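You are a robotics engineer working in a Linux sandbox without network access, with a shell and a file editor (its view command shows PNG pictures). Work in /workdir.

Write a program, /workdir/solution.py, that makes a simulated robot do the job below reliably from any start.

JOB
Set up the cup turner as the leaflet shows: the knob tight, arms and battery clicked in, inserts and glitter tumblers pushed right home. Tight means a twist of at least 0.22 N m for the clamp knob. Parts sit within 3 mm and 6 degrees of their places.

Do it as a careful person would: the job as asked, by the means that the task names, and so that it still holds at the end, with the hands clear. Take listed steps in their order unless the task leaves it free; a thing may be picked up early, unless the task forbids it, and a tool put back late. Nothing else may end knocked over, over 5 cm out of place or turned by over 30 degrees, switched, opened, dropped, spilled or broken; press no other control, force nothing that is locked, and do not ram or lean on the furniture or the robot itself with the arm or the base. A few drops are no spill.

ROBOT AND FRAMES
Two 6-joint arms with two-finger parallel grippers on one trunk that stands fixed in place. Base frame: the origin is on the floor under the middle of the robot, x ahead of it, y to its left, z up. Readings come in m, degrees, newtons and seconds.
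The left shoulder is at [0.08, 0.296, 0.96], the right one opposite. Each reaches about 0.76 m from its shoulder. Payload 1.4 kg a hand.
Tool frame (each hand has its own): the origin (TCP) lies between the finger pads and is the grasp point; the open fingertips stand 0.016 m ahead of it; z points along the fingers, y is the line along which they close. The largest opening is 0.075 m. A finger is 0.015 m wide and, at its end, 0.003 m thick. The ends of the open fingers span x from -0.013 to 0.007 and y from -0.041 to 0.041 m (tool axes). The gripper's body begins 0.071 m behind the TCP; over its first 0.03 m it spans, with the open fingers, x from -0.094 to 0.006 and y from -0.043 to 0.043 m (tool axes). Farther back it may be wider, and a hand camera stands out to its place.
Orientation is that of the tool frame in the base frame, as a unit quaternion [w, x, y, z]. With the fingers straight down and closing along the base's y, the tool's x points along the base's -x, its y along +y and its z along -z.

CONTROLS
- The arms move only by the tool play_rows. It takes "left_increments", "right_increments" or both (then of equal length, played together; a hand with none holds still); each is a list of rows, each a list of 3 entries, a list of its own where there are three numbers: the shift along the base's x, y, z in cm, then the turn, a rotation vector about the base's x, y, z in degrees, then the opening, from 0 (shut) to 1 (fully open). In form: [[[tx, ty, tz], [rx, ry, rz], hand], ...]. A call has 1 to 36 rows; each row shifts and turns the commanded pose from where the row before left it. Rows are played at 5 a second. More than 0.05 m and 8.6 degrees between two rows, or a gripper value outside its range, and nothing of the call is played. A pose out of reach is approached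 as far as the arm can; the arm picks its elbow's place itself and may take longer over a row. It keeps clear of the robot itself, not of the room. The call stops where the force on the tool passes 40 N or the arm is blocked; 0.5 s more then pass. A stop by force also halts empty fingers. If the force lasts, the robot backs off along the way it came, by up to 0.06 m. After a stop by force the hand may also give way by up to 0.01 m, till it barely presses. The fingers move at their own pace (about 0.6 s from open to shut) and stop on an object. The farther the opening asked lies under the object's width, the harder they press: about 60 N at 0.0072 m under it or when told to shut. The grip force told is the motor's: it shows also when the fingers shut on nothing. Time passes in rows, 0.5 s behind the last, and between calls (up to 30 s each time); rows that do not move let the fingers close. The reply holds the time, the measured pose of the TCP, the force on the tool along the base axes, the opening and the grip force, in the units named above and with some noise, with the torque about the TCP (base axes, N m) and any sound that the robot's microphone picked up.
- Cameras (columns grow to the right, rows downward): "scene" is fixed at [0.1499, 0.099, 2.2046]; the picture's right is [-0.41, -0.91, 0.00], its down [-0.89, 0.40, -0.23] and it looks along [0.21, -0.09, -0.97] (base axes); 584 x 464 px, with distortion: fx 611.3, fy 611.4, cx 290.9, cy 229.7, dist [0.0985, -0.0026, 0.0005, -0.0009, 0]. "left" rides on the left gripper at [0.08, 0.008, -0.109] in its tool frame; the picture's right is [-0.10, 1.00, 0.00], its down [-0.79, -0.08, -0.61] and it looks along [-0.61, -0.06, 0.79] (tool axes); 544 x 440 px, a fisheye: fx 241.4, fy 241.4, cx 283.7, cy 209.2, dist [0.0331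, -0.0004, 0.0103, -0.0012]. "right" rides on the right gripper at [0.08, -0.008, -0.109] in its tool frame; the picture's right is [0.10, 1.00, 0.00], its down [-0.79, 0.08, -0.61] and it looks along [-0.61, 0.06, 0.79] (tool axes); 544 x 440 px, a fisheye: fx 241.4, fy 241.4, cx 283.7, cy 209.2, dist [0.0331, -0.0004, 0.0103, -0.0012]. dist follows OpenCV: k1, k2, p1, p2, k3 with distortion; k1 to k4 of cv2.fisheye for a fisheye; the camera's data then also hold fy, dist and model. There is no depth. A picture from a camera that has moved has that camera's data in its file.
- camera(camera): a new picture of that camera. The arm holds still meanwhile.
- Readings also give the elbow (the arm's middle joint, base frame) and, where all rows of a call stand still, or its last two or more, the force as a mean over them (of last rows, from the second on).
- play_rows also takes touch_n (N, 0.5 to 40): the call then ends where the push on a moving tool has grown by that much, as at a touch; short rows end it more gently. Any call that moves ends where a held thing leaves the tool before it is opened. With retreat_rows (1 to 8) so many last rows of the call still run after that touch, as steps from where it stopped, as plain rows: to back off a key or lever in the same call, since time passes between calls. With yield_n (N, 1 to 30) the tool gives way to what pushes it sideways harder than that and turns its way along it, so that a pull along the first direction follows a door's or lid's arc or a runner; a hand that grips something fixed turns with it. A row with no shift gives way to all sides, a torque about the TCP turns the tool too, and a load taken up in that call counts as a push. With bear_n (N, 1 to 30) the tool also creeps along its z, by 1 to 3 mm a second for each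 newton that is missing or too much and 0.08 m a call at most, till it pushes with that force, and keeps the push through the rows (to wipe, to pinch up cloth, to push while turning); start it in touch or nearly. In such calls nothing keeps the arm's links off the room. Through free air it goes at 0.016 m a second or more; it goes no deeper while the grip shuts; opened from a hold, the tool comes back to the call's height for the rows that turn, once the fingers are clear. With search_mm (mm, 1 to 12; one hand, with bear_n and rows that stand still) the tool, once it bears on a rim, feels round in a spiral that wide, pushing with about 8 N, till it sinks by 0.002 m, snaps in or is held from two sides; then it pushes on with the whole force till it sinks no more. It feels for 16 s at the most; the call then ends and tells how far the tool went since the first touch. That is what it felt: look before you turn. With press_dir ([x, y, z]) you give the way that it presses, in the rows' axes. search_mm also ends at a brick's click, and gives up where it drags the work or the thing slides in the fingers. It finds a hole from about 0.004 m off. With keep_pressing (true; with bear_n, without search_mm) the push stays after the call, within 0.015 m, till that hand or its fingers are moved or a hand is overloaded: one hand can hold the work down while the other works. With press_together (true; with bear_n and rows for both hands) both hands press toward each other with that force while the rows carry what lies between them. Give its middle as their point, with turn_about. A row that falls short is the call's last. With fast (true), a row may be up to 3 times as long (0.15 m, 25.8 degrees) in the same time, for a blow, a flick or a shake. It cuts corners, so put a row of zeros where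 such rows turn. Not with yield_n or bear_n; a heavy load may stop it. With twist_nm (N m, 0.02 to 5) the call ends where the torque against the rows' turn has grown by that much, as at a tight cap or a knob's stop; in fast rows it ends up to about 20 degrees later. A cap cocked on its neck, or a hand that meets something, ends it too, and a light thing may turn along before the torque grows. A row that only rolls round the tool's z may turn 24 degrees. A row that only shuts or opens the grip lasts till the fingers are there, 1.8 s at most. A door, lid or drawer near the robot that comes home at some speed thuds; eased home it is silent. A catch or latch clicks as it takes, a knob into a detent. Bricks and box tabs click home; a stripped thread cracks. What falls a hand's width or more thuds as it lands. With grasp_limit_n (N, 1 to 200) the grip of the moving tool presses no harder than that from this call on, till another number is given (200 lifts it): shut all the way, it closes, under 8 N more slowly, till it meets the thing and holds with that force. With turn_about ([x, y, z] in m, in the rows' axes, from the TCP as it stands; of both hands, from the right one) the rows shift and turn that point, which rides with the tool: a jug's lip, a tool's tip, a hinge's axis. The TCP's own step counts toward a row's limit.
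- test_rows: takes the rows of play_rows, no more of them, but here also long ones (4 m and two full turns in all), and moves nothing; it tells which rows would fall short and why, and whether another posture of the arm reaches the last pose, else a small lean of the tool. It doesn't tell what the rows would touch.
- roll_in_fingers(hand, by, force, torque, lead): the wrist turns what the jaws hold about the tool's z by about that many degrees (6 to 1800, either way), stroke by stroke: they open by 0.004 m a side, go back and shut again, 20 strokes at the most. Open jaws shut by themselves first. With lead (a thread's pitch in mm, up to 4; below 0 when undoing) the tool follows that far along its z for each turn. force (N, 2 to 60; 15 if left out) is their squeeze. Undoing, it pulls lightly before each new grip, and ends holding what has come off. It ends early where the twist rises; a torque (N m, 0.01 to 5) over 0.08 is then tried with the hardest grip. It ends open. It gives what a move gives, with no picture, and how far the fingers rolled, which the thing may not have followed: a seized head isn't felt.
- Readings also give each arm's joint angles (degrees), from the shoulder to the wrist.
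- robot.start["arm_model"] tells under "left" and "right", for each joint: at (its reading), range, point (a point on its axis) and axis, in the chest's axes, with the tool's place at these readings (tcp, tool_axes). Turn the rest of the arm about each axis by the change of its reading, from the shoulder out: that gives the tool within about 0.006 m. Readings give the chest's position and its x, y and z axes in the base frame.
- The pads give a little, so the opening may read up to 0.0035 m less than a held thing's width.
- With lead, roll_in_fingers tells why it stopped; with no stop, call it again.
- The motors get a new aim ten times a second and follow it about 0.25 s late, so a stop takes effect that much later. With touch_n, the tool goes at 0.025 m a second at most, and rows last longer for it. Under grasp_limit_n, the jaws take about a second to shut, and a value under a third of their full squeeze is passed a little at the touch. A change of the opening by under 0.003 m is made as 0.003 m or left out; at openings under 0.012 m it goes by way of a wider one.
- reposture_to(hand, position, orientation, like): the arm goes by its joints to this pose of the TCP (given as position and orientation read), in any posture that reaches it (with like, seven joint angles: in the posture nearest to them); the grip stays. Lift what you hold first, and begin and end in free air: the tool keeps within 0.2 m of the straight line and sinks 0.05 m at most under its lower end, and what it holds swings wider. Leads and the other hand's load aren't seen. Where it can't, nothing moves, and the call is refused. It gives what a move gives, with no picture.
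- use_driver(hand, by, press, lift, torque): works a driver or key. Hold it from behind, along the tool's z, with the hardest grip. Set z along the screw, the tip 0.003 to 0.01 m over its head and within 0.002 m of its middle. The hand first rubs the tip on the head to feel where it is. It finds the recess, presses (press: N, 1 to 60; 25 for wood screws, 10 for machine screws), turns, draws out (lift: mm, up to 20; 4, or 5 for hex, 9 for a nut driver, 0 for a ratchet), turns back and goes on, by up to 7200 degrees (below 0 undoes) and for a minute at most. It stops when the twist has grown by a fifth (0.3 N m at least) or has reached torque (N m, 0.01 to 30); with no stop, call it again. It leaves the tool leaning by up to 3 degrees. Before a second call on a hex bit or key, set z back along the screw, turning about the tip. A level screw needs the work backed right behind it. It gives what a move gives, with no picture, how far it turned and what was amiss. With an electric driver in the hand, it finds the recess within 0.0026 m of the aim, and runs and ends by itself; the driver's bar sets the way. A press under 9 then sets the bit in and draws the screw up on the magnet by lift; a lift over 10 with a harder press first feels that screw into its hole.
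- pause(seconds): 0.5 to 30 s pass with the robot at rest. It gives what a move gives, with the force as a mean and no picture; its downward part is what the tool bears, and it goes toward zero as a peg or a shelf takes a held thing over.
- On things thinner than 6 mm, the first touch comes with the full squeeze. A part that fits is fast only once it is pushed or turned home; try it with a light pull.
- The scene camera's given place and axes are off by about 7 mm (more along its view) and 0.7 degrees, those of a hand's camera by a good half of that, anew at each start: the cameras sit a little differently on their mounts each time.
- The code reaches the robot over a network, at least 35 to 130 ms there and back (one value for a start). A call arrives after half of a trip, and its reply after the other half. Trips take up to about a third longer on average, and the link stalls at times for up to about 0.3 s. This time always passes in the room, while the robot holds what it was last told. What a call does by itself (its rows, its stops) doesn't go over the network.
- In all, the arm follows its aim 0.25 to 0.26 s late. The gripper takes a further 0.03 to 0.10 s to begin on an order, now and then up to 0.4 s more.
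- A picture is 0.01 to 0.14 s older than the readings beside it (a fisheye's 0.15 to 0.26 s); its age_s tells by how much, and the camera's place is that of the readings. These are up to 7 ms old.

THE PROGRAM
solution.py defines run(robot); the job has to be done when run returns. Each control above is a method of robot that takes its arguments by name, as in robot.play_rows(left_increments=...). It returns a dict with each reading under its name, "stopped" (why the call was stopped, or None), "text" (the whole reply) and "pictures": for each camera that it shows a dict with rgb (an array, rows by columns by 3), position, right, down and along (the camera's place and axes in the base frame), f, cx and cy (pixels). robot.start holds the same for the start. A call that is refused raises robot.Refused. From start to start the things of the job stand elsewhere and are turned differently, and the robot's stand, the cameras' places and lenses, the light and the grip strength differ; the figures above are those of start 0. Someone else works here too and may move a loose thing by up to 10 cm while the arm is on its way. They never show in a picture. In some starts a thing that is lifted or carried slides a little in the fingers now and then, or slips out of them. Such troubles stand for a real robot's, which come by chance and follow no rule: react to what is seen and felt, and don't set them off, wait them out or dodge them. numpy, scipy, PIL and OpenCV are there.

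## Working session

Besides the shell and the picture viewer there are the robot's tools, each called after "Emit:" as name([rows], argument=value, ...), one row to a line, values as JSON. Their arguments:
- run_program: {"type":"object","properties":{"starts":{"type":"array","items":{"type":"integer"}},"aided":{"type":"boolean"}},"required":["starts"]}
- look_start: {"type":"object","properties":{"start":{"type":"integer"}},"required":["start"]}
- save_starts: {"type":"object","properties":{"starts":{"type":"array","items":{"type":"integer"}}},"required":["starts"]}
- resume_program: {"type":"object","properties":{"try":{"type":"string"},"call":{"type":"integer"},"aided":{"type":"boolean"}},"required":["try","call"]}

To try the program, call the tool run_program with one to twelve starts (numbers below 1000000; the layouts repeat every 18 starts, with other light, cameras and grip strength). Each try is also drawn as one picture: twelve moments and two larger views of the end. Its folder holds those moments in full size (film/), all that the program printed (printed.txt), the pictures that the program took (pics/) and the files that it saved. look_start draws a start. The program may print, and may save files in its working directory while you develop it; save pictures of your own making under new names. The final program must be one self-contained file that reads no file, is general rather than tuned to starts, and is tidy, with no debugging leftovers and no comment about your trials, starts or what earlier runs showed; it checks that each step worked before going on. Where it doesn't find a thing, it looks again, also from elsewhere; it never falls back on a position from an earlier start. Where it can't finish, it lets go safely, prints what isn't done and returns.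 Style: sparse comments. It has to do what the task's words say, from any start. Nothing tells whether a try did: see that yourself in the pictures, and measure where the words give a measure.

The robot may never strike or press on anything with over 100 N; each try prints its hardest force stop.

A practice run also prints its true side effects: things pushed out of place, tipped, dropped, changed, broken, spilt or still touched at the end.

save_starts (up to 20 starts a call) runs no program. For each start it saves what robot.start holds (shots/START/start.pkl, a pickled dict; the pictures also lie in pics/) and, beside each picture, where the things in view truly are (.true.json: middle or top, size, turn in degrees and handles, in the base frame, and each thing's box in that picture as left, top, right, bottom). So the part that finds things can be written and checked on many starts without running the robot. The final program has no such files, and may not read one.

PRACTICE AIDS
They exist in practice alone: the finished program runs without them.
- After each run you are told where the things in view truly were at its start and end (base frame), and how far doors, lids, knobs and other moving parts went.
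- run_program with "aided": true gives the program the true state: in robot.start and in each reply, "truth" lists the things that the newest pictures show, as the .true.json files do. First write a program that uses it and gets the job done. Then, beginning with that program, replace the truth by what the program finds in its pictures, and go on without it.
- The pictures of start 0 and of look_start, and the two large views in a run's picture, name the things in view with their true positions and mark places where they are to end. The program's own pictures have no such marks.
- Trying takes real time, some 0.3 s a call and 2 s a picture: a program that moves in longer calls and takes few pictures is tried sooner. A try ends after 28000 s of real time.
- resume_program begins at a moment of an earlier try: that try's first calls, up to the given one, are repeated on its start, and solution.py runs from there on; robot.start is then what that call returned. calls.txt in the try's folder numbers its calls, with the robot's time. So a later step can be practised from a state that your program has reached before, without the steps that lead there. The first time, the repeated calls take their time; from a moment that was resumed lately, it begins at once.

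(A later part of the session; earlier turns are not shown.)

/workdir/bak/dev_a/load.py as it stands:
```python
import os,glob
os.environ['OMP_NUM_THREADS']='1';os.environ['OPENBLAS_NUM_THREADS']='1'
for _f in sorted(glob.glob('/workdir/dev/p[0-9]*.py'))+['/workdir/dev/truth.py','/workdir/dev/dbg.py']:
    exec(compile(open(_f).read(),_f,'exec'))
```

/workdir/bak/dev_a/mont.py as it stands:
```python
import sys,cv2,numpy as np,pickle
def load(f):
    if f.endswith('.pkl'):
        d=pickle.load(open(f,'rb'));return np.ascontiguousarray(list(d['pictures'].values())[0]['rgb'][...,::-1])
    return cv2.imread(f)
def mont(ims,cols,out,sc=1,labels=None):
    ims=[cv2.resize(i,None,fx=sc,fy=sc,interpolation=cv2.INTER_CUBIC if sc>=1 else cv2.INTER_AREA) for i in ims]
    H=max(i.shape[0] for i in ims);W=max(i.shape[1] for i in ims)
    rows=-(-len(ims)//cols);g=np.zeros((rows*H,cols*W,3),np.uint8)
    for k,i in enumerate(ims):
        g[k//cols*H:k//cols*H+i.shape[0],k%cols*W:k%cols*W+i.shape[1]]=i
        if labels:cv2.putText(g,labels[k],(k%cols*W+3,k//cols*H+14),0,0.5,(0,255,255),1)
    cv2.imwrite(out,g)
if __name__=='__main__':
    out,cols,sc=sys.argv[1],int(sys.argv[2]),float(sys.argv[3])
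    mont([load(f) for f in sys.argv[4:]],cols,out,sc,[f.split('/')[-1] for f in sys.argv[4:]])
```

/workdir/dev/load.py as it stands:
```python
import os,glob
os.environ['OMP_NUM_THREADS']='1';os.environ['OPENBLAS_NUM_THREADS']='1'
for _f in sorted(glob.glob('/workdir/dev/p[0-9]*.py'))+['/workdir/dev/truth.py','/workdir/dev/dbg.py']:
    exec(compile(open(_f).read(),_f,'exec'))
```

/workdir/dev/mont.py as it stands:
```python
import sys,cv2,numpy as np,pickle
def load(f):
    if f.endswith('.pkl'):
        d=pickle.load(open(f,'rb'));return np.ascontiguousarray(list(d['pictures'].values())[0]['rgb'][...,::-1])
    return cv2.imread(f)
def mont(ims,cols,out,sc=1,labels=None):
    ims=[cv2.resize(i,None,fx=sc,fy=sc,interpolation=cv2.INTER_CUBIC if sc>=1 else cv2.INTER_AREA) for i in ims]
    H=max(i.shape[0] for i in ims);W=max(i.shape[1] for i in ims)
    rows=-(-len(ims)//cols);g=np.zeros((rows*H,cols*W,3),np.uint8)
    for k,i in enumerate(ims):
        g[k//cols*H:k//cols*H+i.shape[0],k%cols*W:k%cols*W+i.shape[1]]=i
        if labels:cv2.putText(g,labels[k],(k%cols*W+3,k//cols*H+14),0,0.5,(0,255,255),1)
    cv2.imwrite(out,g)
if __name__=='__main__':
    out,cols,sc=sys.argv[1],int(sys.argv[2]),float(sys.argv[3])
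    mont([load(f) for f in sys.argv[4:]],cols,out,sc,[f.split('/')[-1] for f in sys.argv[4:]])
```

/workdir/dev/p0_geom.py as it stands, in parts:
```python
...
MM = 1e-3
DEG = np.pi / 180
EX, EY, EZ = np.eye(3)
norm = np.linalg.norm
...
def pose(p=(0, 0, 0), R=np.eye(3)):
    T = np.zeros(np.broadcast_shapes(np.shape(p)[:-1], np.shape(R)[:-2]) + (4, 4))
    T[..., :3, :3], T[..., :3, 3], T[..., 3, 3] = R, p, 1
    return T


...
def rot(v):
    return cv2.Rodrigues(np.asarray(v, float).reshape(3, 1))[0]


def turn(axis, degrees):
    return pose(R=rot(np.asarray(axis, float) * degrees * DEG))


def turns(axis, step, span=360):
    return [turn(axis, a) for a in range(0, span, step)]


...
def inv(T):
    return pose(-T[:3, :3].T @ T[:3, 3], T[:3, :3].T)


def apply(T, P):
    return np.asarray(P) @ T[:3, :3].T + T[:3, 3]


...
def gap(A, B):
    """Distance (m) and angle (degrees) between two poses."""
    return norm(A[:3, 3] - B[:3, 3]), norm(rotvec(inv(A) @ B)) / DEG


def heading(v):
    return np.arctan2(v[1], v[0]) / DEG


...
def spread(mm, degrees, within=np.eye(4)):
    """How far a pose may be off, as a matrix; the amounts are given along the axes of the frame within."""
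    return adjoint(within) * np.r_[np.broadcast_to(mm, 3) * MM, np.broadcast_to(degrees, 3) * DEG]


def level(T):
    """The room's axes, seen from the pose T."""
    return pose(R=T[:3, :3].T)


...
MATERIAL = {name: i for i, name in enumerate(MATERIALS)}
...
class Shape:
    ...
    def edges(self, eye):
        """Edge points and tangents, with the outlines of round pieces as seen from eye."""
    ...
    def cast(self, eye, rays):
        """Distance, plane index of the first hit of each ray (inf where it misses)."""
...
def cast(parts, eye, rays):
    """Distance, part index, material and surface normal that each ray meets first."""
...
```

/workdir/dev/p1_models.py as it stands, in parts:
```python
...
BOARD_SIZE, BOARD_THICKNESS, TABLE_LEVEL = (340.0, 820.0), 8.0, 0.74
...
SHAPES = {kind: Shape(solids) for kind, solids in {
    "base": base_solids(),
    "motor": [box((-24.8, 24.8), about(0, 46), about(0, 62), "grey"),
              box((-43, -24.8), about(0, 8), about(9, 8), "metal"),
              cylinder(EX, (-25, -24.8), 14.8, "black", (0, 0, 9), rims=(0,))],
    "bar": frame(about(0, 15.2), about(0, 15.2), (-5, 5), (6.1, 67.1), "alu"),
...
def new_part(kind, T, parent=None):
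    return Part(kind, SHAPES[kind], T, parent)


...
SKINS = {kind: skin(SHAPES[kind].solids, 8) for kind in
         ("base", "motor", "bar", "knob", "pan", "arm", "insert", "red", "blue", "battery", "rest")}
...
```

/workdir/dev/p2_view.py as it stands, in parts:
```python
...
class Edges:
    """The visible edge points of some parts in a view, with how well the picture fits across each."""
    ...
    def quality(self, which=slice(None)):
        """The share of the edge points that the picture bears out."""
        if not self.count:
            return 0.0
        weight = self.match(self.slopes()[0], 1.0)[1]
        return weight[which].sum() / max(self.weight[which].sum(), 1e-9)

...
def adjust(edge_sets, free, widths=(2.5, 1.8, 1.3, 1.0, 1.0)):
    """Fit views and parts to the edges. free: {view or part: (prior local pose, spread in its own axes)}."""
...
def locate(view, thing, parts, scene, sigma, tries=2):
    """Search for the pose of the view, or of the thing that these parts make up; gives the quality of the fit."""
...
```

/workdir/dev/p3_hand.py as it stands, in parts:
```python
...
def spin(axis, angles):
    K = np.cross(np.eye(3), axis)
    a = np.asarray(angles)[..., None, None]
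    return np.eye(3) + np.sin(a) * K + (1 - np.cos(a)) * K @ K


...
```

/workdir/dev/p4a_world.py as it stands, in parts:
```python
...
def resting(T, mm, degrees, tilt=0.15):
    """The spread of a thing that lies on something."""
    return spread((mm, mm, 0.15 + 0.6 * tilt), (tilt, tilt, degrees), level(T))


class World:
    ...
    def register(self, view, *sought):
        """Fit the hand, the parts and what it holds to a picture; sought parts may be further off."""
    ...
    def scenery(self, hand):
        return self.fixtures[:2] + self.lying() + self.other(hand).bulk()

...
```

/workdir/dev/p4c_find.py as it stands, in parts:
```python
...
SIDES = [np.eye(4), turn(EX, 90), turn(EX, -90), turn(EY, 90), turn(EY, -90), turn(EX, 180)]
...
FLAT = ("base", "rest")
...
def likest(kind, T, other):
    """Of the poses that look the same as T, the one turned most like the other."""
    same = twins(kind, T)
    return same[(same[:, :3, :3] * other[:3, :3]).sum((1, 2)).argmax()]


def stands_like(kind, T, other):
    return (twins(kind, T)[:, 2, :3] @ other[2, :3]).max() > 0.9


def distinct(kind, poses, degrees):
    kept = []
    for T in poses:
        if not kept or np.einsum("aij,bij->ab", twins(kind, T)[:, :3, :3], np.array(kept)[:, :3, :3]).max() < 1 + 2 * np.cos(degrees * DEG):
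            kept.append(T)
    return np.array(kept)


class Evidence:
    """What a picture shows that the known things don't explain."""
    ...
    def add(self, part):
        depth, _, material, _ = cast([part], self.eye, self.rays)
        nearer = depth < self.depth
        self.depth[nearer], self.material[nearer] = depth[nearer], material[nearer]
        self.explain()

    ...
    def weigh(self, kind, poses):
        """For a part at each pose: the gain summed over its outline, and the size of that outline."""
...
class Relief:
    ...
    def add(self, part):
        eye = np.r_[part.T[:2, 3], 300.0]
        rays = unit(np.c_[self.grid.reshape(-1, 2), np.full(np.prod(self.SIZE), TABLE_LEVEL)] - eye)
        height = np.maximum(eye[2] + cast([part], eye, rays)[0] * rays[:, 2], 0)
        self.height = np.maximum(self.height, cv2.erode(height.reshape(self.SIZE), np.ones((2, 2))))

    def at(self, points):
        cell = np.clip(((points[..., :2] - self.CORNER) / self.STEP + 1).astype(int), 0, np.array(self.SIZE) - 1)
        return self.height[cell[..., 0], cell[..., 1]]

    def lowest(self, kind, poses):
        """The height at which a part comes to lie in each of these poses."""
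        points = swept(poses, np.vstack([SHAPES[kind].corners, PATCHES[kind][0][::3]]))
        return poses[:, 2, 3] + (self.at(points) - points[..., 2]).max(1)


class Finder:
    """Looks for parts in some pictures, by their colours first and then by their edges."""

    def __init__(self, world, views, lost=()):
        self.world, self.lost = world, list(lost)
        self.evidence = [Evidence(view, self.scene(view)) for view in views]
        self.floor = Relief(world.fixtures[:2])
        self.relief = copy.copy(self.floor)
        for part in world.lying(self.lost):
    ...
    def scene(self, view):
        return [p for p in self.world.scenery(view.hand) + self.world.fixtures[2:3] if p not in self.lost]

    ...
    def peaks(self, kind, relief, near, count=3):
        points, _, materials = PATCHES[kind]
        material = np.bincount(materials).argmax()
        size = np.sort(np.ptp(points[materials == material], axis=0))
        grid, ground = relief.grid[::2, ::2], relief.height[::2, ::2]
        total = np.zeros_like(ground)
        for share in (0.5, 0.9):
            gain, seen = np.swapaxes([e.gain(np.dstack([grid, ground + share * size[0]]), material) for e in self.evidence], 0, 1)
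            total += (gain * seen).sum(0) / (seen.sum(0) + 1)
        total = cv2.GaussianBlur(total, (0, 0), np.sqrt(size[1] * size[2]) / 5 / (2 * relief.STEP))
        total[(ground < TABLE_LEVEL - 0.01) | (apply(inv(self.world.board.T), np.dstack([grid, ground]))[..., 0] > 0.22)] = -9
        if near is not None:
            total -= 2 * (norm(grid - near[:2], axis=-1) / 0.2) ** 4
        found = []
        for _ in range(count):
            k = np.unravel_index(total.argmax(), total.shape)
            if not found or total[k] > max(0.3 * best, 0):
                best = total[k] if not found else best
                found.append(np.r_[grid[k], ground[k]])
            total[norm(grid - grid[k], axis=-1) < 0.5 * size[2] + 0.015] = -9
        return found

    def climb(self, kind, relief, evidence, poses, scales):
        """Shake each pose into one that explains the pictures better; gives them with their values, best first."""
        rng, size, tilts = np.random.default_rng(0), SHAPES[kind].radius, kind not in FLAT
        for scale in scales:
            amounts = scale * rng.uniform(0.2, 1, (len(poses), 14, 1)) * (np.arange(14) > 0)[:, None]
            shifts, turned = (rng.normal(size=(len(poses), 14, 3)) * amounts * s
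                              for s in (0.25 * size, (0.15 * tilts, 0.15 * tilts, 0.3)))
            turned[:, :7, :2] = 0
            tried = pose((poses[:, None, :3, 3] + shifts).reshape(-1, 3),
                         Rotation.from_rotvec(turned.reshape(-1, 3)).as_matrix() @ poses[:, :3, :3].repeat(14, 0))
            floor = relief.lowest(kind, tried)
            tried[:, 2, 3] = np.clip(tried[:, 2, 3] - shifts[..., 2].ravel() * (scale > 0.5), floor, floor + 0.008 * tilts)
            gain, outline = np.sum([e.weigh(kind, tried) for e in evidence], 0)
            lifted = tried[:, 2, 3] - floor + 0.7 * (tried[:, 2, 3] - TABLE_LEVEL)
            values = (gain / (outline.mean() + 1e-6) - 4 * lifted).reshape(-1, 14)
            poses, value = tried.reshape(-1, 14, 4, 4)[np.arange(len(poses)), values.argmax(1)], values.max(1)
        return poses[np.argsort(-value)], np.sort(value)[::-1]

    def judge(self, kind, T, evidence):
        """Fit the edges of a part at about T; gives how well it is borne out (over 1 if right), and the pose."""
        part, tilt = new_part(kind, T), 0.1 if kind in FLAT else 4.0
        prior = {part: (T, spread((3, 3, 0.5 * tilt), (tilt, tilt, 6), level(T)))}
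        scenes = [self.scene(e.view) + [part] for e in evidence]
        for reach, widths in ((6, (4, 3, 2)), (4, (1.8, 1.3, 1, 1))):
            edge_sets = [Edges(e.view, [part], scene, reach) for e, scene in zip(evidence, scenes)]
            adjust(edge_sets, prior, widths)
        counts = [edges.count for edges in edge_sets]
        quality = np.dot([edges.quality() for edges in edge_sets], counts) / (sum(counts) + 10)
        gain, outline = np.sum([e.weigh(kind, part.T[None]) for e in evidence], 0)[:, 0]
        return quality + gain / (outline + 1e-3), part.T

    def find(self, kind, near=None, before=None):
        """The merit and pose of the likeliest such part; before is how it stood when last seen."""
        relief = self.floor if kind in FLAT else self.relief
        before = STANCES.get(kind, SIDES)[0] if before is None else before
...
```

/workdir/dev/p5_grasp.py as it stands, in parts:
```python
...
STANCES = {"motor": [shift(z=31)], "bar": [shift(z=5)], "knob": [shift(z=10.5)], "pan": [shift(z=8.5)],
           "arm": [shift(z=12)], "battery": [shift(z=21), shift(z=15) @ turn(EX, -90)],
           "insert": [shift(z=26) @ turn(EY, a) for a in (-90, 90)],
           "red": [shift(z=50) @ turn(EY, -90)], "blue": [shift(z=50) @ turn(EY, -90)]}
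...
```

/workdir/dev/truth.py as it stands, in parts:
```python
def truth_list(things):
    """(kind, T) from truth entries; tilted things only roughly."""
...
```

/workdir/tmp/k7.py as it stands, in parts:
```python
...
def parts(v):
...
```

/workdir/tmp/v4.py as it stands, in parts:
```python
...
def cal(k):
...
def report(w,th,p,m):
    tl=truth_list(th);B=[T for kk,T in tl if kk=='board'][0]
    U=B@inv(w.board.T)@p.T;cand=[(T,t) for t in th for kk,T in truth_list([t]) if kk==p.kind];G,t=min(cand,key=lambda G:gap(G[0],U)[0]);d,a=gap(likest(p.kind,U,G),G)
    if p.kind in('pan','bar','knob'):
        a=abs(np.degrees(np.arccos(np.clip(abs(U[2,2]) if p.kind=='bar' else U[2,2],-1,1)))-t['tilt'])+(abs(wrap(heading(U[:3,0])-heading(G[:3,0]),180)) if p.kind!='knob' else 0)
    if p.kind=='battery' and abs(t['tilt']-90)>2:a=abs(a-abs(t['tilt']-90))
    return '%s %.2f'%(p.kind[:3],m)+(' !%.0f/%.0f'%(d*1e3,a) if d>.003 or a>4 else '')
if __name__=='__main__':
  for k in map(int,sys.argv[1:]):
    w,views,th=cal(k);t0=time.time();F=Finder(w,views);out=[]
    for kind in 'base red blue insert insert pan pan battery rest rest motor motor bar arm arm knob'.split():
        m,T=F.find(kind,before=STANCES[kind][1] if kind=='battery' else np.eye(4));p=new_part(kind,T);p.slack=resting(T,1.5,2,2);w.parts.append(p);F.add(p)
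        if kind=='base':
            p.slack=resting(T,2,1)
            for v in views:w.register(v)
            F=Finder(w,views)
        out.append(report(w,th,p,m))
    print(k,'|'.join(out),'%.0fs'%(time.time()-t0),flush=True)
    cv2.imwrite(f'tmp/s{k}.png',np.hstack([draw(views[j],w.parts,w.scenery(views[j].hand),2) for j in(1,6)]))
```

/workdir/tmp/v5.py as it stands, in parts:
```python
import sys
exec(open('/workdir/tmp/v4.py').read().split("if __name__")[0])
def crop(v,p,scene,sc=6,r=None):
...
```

View /workdir/tmp/a.png

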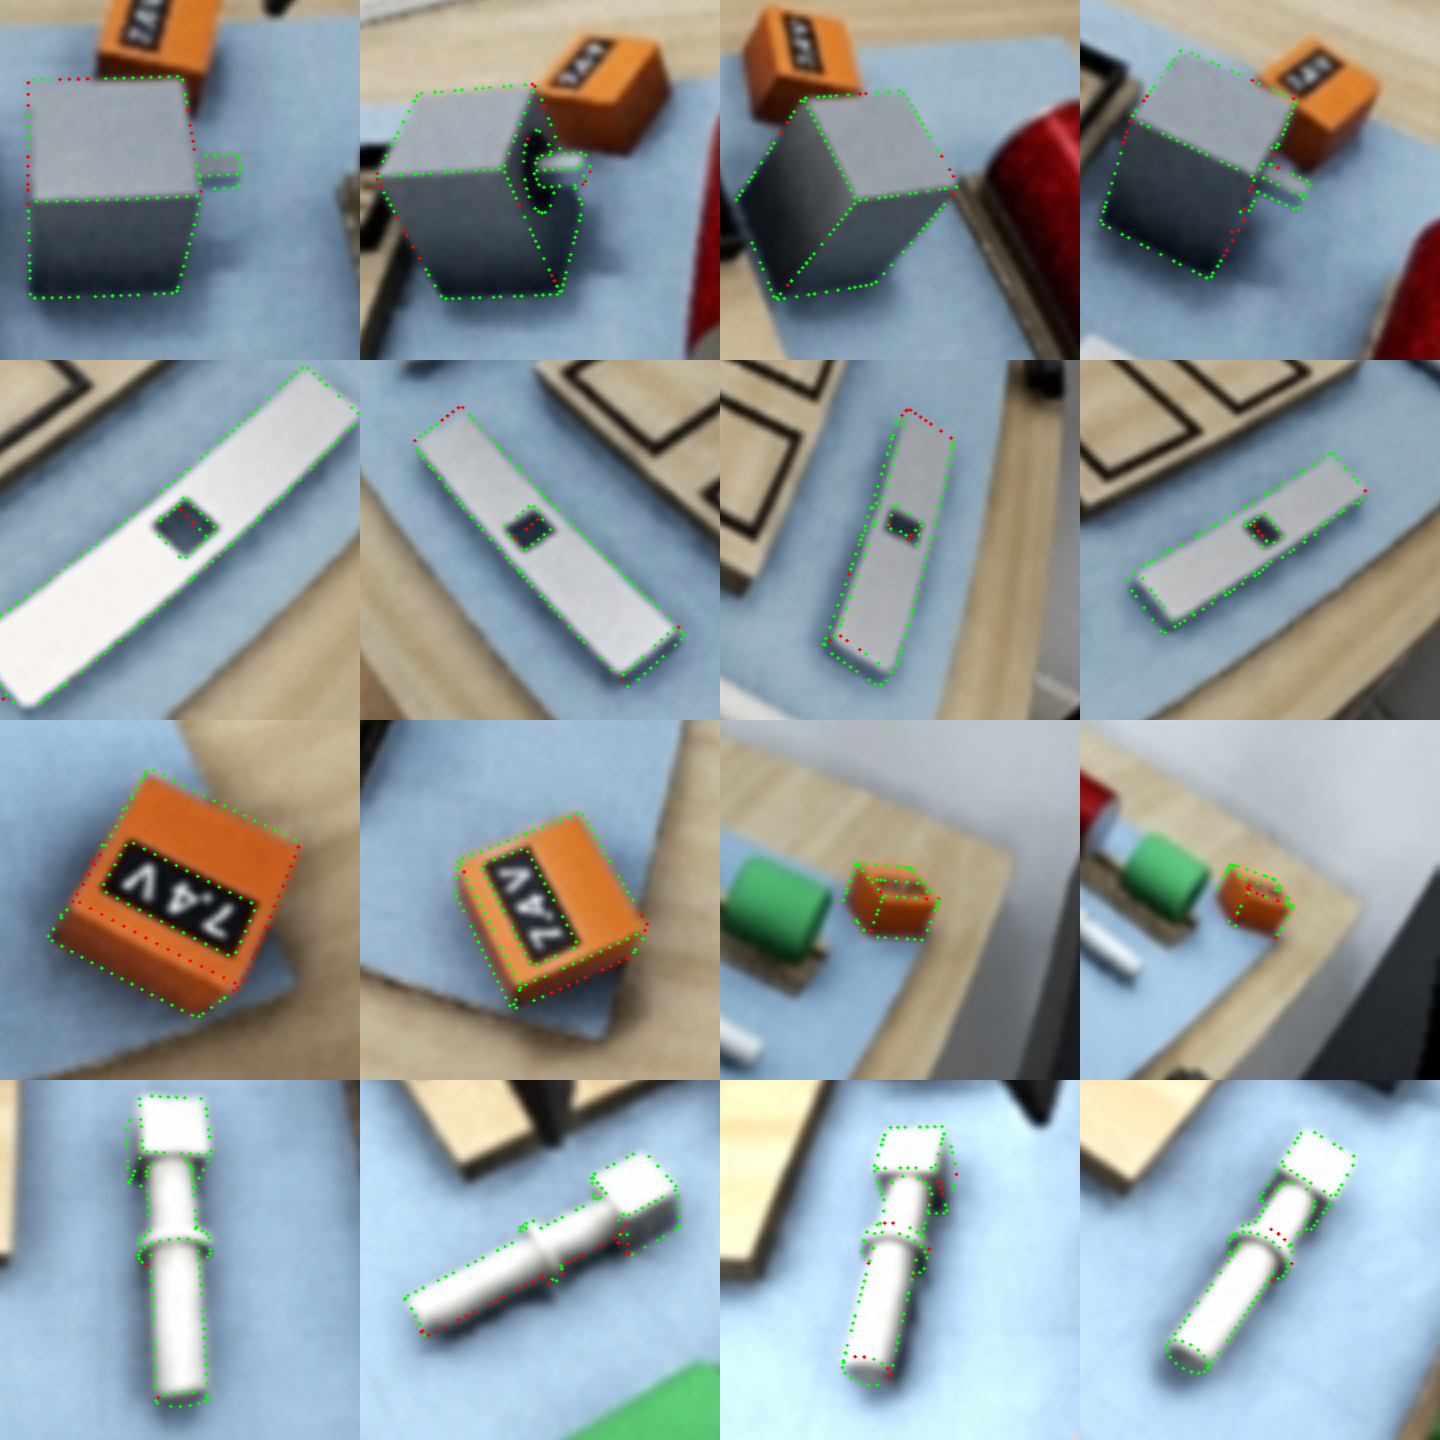

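```bash
cd /workdir && python3 - <<'E'
s=open('dev/p4c_find.py').read()
s=s.replace('''        return poses[:, 2, 3] + (self.at(points) - points[..., 2]).max(1)
''','''        return poses[:, 2, 3] + (self.at(points) - points[..., 2]).max(1)

    def settle(self, kind, T):
        """T tipped into the nearest stable pose."""
        for degrees in (4, 4, 4, 3, 2, 2, 1, 1, 0.5, 0.5, 0.25) * (kind not in FLAT) + (0,):
            tips = [np.eye(3)] + [rot(Y[:3, :3] @ (T[:3, :2] @ (1, 0) * (1, 1, 0) + 1e-9) * degrees * DEG) for Y in turns(EZ, 15)]
            tried = pose(T[:3, 3], np.array(tips) @ T[:3, :3])
            tried[:, 2, 3] = self.lowest(kind, tried)
            T = tried[(tried[:, 2, 3] + 1e-6 * (np.arange(len(tips)) > 0)).argmin()]
        return T
'''.replace("rot(Y[:3, :3] @ (T[:3, :2] @ (1, 0) * (1, 1, 0) + 1e-9) * degrees * DEG)","rot(Y[:3, 0] * degrees * DEG)").replace("turns(EZ, 15)]","turn(EZ, heading(T[:3, np.abs(T[2, :3]).argmin()])) @ np.array(turns(EZ, 15))]"))
i=s.index('    def judge(')
s=s[:i]+'''    def judge(self, kind, T, evidence, tilt):
        """Fit the edges of a part at about T; gives the pose, what its edges and colours earn, and out of how much."""
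        part, sigma = new_part(kind, T), spread((4, 4, 0.5 * tilt), (tilt, tilt, 5), level(T))
        scenes = [self.scene(e.view) + [part] for e in evidence]
        locate(evidence[0].view, part, [part], scenes[0], sigma, 1)
        for reach, widths in ((5, (3, 2)), (4, (1.6, 1.2, 1))):
            edge_sets = [Edges(e.view, [part], scene, reach) for e, scene in zip(evidence, scenes)]
            adjust(edge_sets, {part: (T, sigma)}, widths)
        gain, outline = np.sum([e.weigh(kind, part.T[None]) for e in evidence], 0)[:, 0]
        counts = [edges.weight.sum() if edges.count else 0 for edges in edge_sets]
        return part.T, (np.dot([edges.quality() - 0.35 for edges in edge_sets], counts), gain), (sum(counts) + 10, outline + 1e-3)

    def find(self, kind, near=None, before=np.eye(4)):
        """The merit (over 1 if sure) and pose of the likeliest such part; before is how it stood when last seen."""
        relief = self.floor if kind in FLAT else self.relief
        turned = distinct(kind, [Y @ S for S in SIDES[:1 if kind in FLAT else 6] for Y in turns(EZ, 20)], 15)
        spots, found = [], [(0.0, before)]
        for peak in self.peaks(kind, relief, near):
            outlines = [e.weigh(kind, pose(peak + 0.02 * EZ)[None])[1][0] for e in self.evidence]
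            evidence = [self.evidence[k] for k in np.argsort(outlines)[::-1][:4]]
            poses, values = self.climb(kind, relief, evidence[:3], pose(peak - EZ, turned[:, :3, :3]), (1, 0.7))
            spots.append((values[0], evidence, poses))
        for value, evidence, poses in spots:
            if value > max(0, max(spot[0] for spot in spots) - 0.25):
                poses = distinct(kind, poses, 35)
                usual = np.array([stands_like(kind, T, before) for T in poses])
                poses = self.climb(kind, relief, evidence, np.r_[poses[usual][:8], poses[~usual][:16]], (0.7, 0.5, 0.35))[0]
                poses = distinct(kind, poses, 35)
                usual = np.array([stands_like(kind, T, before) for T in poses])
                poses = self.climb(kind, relief, evidence, np.r_[poses[usual][:5], poses[~usual][:4]], (0.35, 0.25, 0.15, 0.1))[0]
                judged = [self.judge(kind, relief.settle(kind, T), evidence, 0.5) for T in poses]
                judged += [self.judge(kind, T, evidence, 4) for T in poses[:2 * (kind not in FLAT)]]
                fitted, earned, out_of = map(np.array, zip(*judged))
                merits = 0.35 + (earned / np.median(out_of, 0)).sum(1) - 0.15 * (np.arange(len(judged)) >= len(poses))
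                found += zip(merits, fitted)
        self.found = found
        merit, T = max(found, key=lambda f: f[0] + 0.08 * stands_like(kind, f[1], before))
        return merit, likest(kind, T, before)
'''
s=s.replace('''        total[(ground < TABLE_LEVEL - 0.01) | (apply(inv(self.world.board.T), np.dstack([grid, ground]))[..., 0] > 0.22)] = -9
''','''        total[(np.abs(apply(inv(self.world.board.T), np.dstack([grid, ground]))) > (0.225, 0.54, 0.1)).any(-1)] = -9
''')
open('dev/p4c_find.py','w').write(s)
s=open('tmp/v4.py').read()
s=s.replace("    if p.kind=='battery' and abs(t['tilt']-90)>2:a=abs(a-abs(t['tilt']-90))\n","    if p.kind=='battery':a=abs(np.degrees(np.arccos(U[2,2]))-t['tilt'])+90*(U[2,1]>-.8)\n")
open('tmp/v4.py','w').write(s)
E
(python3 tmp/v4.py 108 113 115 117 119 122 > tmp/o1.txt 2>&1 &) ; python3 tmp/v4.py 111 114 116 118 121 125; sleep 15; cat tmp/o1.txt
```

```text
111 bas 1.58|red 1.29|blu 1.26|ins 1.23|ins 1.21|pan 1.52|pan 1.47 !3/1|bat 1.05|res 0.87|res 0.43 !20/0|mot 1.35|mot 1.16|bar 1.58|arm 1.43|arm 0.69 !22/0|kno 0.89 46s
114 bas 1.17|red 1.29|blu 1.31|ins 1.19|ins 1.11 !5/1|pan 1.54|pan 1.38|bat 1.05|res 0.88|res 0.00 !875/1|mot 1.21|mot 1.08|bar 0.94 !33/2|arm 1.49|arm 1.31|kno 0.55 !7/90 40s
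116 bas 1.12|red 1.33|blu 1.35|ins 1.22 !3/1|ins 1.13|pan 1.54|pan 1.39|bat 0.89|res 1.01|res 0.63 !20/0|mot 1.18|mot 1.15|bar 0.75 !32/1|arm 1.40|arm 1.24|kno 0.99 46s
118 bas 1.43|red 1.25|blu 1.24|ins 1.22|ins 1.12 !3/2|pan 1.46|pan 1.43 !3/2|bat 1.08|res 0.99|res 0.69|mot 1.29|mot 1.13|bar 1.20|arm 1.45|arm 1.42|kno 1.07 36s
121 bas 1.26|red 1.18|blu 1.30|ins 1.19|ins 1.11 !6/1|pan 1.56|pan 1.23 !3/1|bat 1.20|res 0.85 !19/0|res 0.74 !22/0|mot 1.34|mot 1.28|bar 1.52|arm 1.34|arm 1.20|kno 1.01 40s
125 bas 1.46|red 1.27|blu 1.29|ins 1.24|ins 1.16 !5/0|pan 1.48 !4/2|pan 1.38|bat 0.00 !1004/0|res 0.93|res 0.84|mot 1.29|mot 1.27|bar 1.44|arm 1.42|arm 1.46|kno 1.22 42s
108 bas 1.43|red 1.27|blu 1.27 !3/0|ins 1.21|ins 1.14 !5/1|pan 1.41 !4/1|pan 1.40|bat 0.56|res 0.60|res 0.00 !920/2|mot 1.05|mot 0.86|bar 1.66|arm 1.30|arm 1.29|kno 0.89 48s
113 bas 1.18|red 1.39|blu 1.32|ins 1.21|ins 1.13|pan 1.52|pan 1.36|bat 1.19 !3/1|res 0.96|res 0.79|mot 1.33|mot 1.21|bar 1.40|arm 1.49|arm 1.40|kno 0.83 !3/0 40s
115 bas 1.25|red 1.38|blu 1.28 !4/1|ins 1.19|ins 1.17|pan 1.54|pan 1.43|bat 1.34 !2/4|res 0.88|res 0.79|mot 1.22|mot 1.06|bar 1.79|arm 1.38|arm 1.32|kno 1.18 44s
117 bas 1.66|red 1.31|blu 1.27 !3/1|ins 1.17 !8/0|ins 1.15|pan 1.49 !5/1|pan 1.43|bat 0.83 !3/5|res 0.99|res 0.79 !3/0|mot 1.13|mot 1.08|bar 1.31 !4/1|arm 0.77 !371/92|arm 1.37|kno 1.18 41s
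119 bas 1.58|red 1.30|blu 1.39|ins 1.24|ins 1.10 !8/2|pan 1.46|pan 1.45|bat 0.76|res 0.88|res 0.77|mot 1.33|mot 1.28|bar 1.48|arm 1.50|arm 1.31|kno 1.07 49s
122 bas 1.47|red 1.32|blu 1.32|ins 1.22|ins 1.19|pan 1.54 !4/1|pan 0.80 !7/19|bat 1.19|res 0.95|res 0.46 !13/0|mot 1.28|mot 1.18|bar 1.84|arm 1.42|arm 1.35|kno 1.21 !2/8 40s
```

```bash
cd /workdir && python3 - <<'E'
s=open('dev/p4c_find.py').read()
i=s.index('    def climb(');j=s.index('    def judge(')
s=s[:i]+'''    def climb(self, kind, relief, evidence, poses, scales):
        """Nudge each pose into one that explains the pictures better; gives them with their values, best first."""
        size = np.ptp(SHAPES[kind].corners, axis=0)
        rows, dims = np.arange(len(poses)), 3 if kind in FLAT else 6

        def nudged(poses, amounts):
            """The poses moved by these amounts: along, across, round, up, and tipped both ways."""
            lying = poses[:, :2, :3] * size
            along = lying[rows, :, norm(lying, axis=1).argmax(1)]
            axes = spin(EZ, np.arctan2(along[:, 1], along[:, 0]))
            reach = np.abs(np.swapaxes(axes, 1, 2) @ poses[:, :3, :3]) @ size
            by = np.zeros(amounts.shape[:2] + (6,))
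            by[..., [0, 1, 5, 2, 3, 4][:dims]] = amounts
            shifts = by[..., :3] * (reach * (0.2, 0.2, 0) + 0.004)[:, None] @ np.swapaxes(axes, 1, 2)
            turned = Rotation.from_rotvec((by[..., 3:] * 0.22 @ np.swapaxes(axes, 1, 2)).reshape(-1, 3)).as_matrix()
            tried = pose((poses[:, None, :3, 3] + shifts).reshape(-1, 3), turned @ poses[:, :3, :3].repeat(by.shape[1], 0))
            floor = relief.lowest(kind, tried)
            above = (poses[:, 2, 3] - relief.lowest(kind, poses))[:, None] + shifts[..., 2]
            tried[:, 2, 3] = floor + np.clip(above.ravel(), 0, 0.008)
            gain, outline = np.sum([e.weigh(kind, tried) for e in evidence], 0)
            lifted = tried[:, 2, 3] - floor + 0.7 * (tried[:, 2, 3] - TABLE_LEVEL)
            return tried.reshape(len(poses), -1, 4, 4), gain.reshape(len(poses), -1), outline.mean(), lifted.reshape(len(poses), -1)

        for scale in scales:
            steps = np.r_[np.zeros((1, dims)), np.eye(dims), -np.eye(dims)] * scale
            tried, gain, outline, lifted = nudged(poses, np.tile(steps, (len(poses), 1, 1)))
            values = gain / (outline + 1e-6) - 4 * lifted
            ahead, back = np.maximum(values[:, 1:] - values[:, :1], 0).reshape(-1, 2, dims).swapaxes(0, 1)
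            joint, gain, _, lifted = nudged(poses, np.sign(ahead - back)[:, None] * scale)
            tried, values = np.hstack([tried, joint]), np.hstack([values, gain / (outline + 1e-6) - 4 * lifted])
            poses, value = tried[rows, values.argmax(1)], values.max(1)
        return poses[np.argsort(-value)], np.sort(value)[::-1]

'''+s[j:]
s=s.replace("(1, 0.7))","(1, 0.8))").replace("(0.7, 0.5, 0.35))[0]","(0.8, 0.6, 0.4))[0]").replace("(0.35, 0.25, 0.15, 0.1))[0]","(0.5, 0.3, 0.2, 0.1))[0]")
open('dev/p4c_find.py','w').write(s)
s=open('tmp/v4.py').read()
i=s.index("    w,views,th=cal(k);t0");j=s.index("    print(k,")
s=s[:i]+'''    w,views,th=cal(k);t0=time.time()
    for batch in ('base','red blue insert insert rest rest','red blue insert insert pan pan motor motor battery bar arm arm knob'):
        w.parts=[p for p in w.parts if p.kind in FLAT];F=Finder(w,views)
        for kind in batch.split():
            m,T=F.find(kind,before=STANCES[kind][1] if kind=='battery' else np.eye(4));p=new_part(kind,T);p.m=m;p.slack=resting(T,1.5,1.5,0.15 if kind in FLAT else 1);w.parts.append(p);F.add(p)
        for v in views:w.register(v)
    out=[report(w,th,p,p.m) for p in w.parts];out=[o for o,p in zip(out,w.parts) if '!' in o or p.m<1]
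'''+s[j:]
open('tmp/v4.py','w').write(s)
E
(python3 tmp/v4.py 108 113 115 117 119 122 > tmp/o1.txt 2>&1 &) ; python3 tmp/v4.py 111 114 116 118 121 125; sleep 15; cat tmp/o1.txt
```

```text
111 res 0.60 !43/0|res 0.00 !927/0|bat 1.05 !4/2|kno 0.92 64s
114 res 0.96|res 0.00 !875/1|mot 0.93 !1/180|kno 0.72 52s
116 res 0.99|res 0.91|ins 1.37 !3/0|bar 1.42 !3/12 59s
118 res 0.98|res 0.92|ins 1.31 !3/1|pan 1.44 !3/2|mot 1.00 !1/180 63s
121 res 0.88 !20/0|res 0.61 !20/0|pan 1.55 !3/1|arm 1.55 !2/11 59s
125 res 0.88|pan 1.48 !3/2|pan 1.35 !3/3|bar 1.45 !2/7 72s
108 res 0.89|res 0.69|pan 1.41 !4/2|mot 0.89 !2/91|mot 0.67 !1/180|bat 0.80|kno 0.93 70s
113 res 0.87|pan 1.32 !4/2|bat 1.21 !3/3|bar 1.59 !2/5|kno 0.77 57s
115 res 0.80|res 0.69|mot 0.88 !1/180 70s
117 res 0.99|res 0.82 !3/0|ins 1.39 !4/1|pan 1.46 !5/1|mot 0.99 !1/180|bat 0.83 !3/20|arm 0.99 !352/92|kno 1.03 !5/88 52s
119 res 0.72|res 0.62 !15/0|kno 1.06 !1/14 58s
122 res 0.95|res 0.73|pan 1.54 !4/1|pan 0.86 !4/14|kno 1.19 !3/14 57s
```

```bash
cd /workdir && python3 - <<'E'
s=open('dev/p4c_find.py').read()
i=s.index('                poses = distinct(kind, poses, 35)\n                usual');j=s.index('                fitted, earned')
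s=s[:i]+'''                poses = self.climb(kind, relief, evidence, distinct(kind, poses, 30)[:12], (0.8, 0.6, 0.4, 0.25))[0]
                turned_over = [poses[0] @ Y @ S for S in SIDES[:1 if kind in FLAT else 6] for Y in turns(EZ, 90)]
                turned_over = pose(poses[0, :3, 3] - EZ, np.array(turned_over)[:, :3, :3])
                poses = distinct(kind, np.r_[poses[:1], turned_over, poses[1:4]], 25)
                poses = self.climb(kind, relief, evidence, poses, (0.6, 0.4, 0.25, 0.15))[0]
                usual = np.array([stands_like(kind, T, before) for T in poses])
                poses = poses[(np.cumsum(usual) <= 5) & usual | (np.arange(len(poses)) < 5)]
                judged = [self.judge(kind, relief.settle(kind, T), evidence, 0.5) for T in poses]
                if kind not in FLAT and np.ptp(relief.at(apply(poses[0], 1.1 * SKINS[kind]))) > 2 * MM:
                    judged += [self.judge(kind, T, evidence, 4) for T in poses[:2]]
'''+s[j:]
s=s.replace("turned_over = [poses[0] @ Y @ S for S in SIDES[:1 if kind in FLAT else 6] for Y in turns(EZ, 90)]","turned_over = [poses[0] @ S @ Y for S in SIDES[:1 if kind in FLAT else 6] for Y in turns(EZ, 90)]")
s=s.replace('''            floor = relief.lowest(kind, tried)
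            above = (poses[:, 2, 3] - relief.lowest(kind, poses))[:, None] + shifts[..., 2]
''','''            floor = relief.lowest(kind, tried)
            above = np.maximum(poses[:, 2, 3] - relief.lowest(kind, poses), 0)[:, None] + shifts[..., 2]
''')
open('dev/p4c_find.py','w').write(s)
E
(python3 tmp/v4.py 108 113 115 117 119 122 > tmp/o1.txt 2>&1 &) ; python3 tmp/v4.py 111 114 116 118 121 125; sleep 15; cat tmp/o1.txt;python3 dev/mont.py tmp/a.png 1 0.7 tmp/s117.png tmp/s122.png
```

```text
111 res 0.77|res 0.70|bat 1.16 !3/3 51s
114 res 0.92|res 0.60|mot 0.80 !2/6|kno 0.73 !1/9 53s
116 res 0.83|res 0.72 57s
118 res 0.76|res 0.67|ins 1.32 !4/2|pan 1.43 !3/2|kno 0.94 !2/10 69s
121 res 0.70 !21/0|res 0.70|pan 1.52 !3/1|pan 1.21 !2/165|bar 1.41 !3/7 56s
125 res 0.70|res 0.70|pan 1.42 !3/2|pan 1.33 !4/2 57s
108 res 0.69|res 0.57|pan 1.41 !4/2|mot 0.86 !2/88|mot 0.42 !3/8|bat 0.68 !7/0 50s
113 res 0.84|res 0.75|pan 1.34 !4/1|mot 1.08 !1/180|bat 1.23 !3/2|kno 0.98 !2/7 64s
115 res 0.75|res 0.63 60s
117 res 0.77 !3/0|res 0.72|red 1.27 !3/1|ins 1.38 !4/1|pan 1.39 !5/1|mot 0.80|mot 0.66 !6/102|bat 0.93 !4/1|bar 0.48 !552/1|arm 0.93 !134/88|kno 1.12 !3/6 70s
119 res 0.71|res 0.62 !14/0|bat 1.00|kno 1.01 !1/12 69s
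```

View /workdir/tmp/a.png

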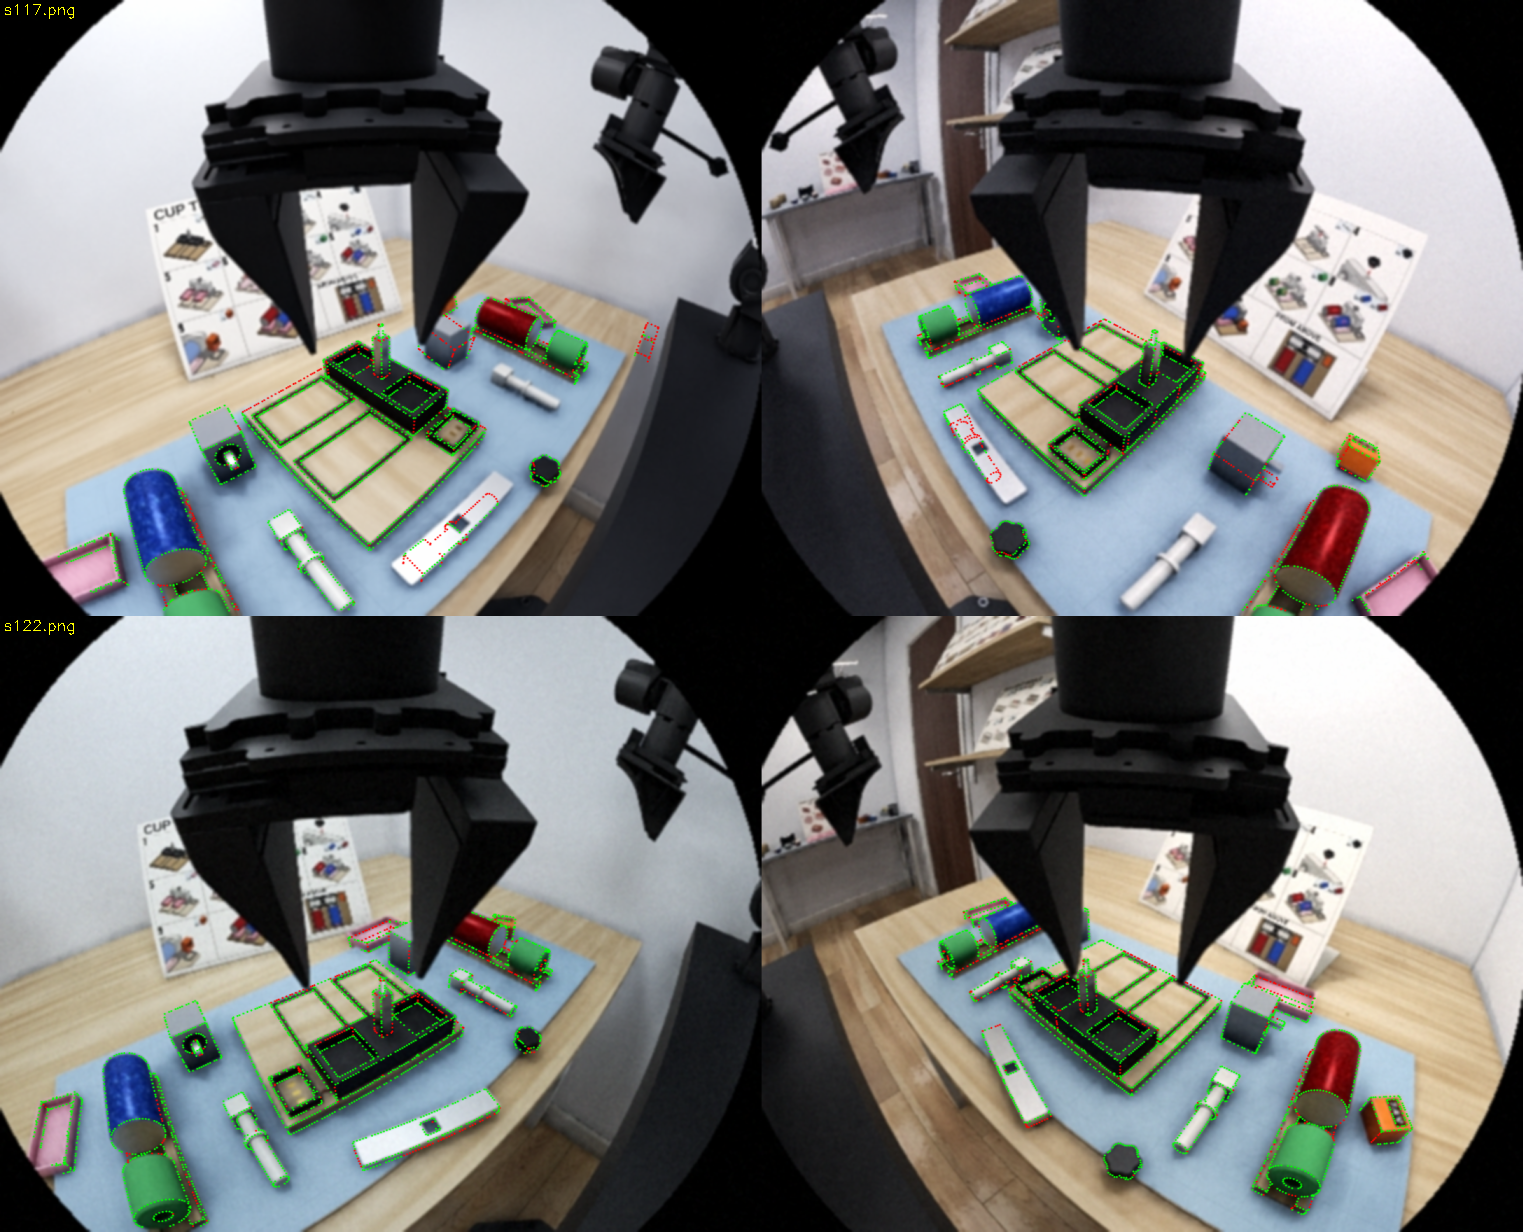

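```bash
cd /workdir && cat > tmp/v6.py <<'E'
exec(open('/workdir/tmp/v4.py').read().split("if __name__")[0])
rows=[]
for k in SURV:
    w,views,th=cal(k);tl=truth_list(th);B=[T for kk,T in tl if kk=='board'][0];C=w.board.T@inv(B)
    for kk,T in tl:
        if kk not in('board',) and not any(p.kind==kk and gap(p.T,C@T)[0]<.02 for p in w.parts):p=new_part(kk,C@T);p.slack=resting(p.T,1.5,1);w.parts.append(p)
    for v in views:w.register(v)
    for v in views:
        sc=w.scenery(v.hand);e=Evidence(v,sc);d,who,m,n=cast(sc+v.own,e.eye,e.rays);m=m.reshape(e.size);nz=n[:,2].reshape(e.size)
        key=(m*10+np.round(nz*2)).astype(np.float32);ok=(cv2.erode(key,np.ones((3,3)))==cv2.dilate(key,np.ones((3,3))))&(e.depth.reshape(e.size)>0)&(d.reshape(e.size)<.5)
        kinds=np.array([p.kind for p in sc+v.own]+['x'])[who].reshape(e.size);ok&=~np.isin(kinds,['battery'])|(m==MATERIAL['orange'])
        rows.append(np.c_[m[ok],nz[ok],e.tint[::2,::2][ok]][::2])
R=np.vstack(rows);np.save('tmp/R.npy',R)
for n,i in MATERIAL.items():
    o=[]
    for lo,hi in((-1,.25),(.25,.8),(.8,1.1)):
        r=R[(R[:,0]==i)&(R[:,1]>=lo)&(R[:,1]<hi)][:,2:]
        if len(r)>30:q=np.percentile(r,[16,50,84],axis=0);o.append('%d %s±%s'%(len(r),q[1],(q[2]-q[0])/2))
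        else:o.append('-')
    print(n,' | '.join(o))
E
python3 tmp/v6.py
```

```text
none - | - | -
wood 2207 [-0.21  0.24 -0.28]±[0.4  0.06 0.08] | - | 238049 [-0.05  0.23 -0.28]±[0.09 0.03 0.04]
plate 921 [-1.06  0.17 -0.2 ]±[0.14 0.04 0.05] | - | 45789 [ 0.06  0.22 -0.27]±[0.07 0.02 0.04]
board - | - | 320256 [ 0.01 -0.    0.  ]±[0.1  0.01 0.02]
rest - | - | 4670 [-0.69  0.25 -0.3 ]±[0.37 0.03 0.04]
black 5346 [-1.99  0.17 -0.13]±[0.15 0.06 0.07] | - | 9200 [-1.11  0.13 -0.06]±[0.2  0.02 0.02]
grey 7204 [-0.85  0.04  0.  ]±[0.31 0.04 0.04] | - | 4861 [ 0.02  0.12 -0.07]±[0.04 0.01 0.01]
white 457 [-0.71  0.06 -0.05]±[0.25 0.03 0.03] | - | 3358 [ 0.23  0.14 -0.11]±[0.05 0.01 0.01]
metal 6969 [-0.72  0.19 -0.25]±[0.15 0.07 0.11] | - | -
alu - | - | 6856 [ 0.23  0.14 -0.09]±[0.12 0.02 0.02]
pink 1091 [-0.73  0.51  0.06]±[0.21 0.15 0.05] | - | 13707 [0.01 0.41 0.  ]±[0.12 0.06 0.02]
green 979 [-1.24 -0.59 -0.57]±[0.12 0.04 0.04] | 1907 [-0.68 -0.57 -0.58]±[0.15 0.02 0.03] | 9962 [-0.38 -0.53 -0.55]±[0.08 0.02 0.04]
bore 57 [-2.05 -0.21 -0.39]±[0.19 0.26 0.15] | - | -
red - | 1629 [-1.63  1.55 -0.07]±[0.1  0.17 0.04] | 8073 [-1.3   1.62 -0.04]±[0.28 0.18 0.04]
blue - | 1552 [-1.12 -0.37  0.74]±[0.14 0.04 0.05] | 7816 [-0.72 -0.31  0.65]±[0.21 0.06 0.1 ]
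orange 926 [-1.15  0.78 -0.61]±[0.3  0.11 0.2 ] | - | 1055 [-0.39  0.58 -0.65]±[0.29 0.21 0.35]
hand 820804 [-1.3   0.14 -0.1 ]±[1.02 0.03 0.03] | - | 28989 [ 0.18  0.14 -0.09]±[0.8  0.02 0.02]
```

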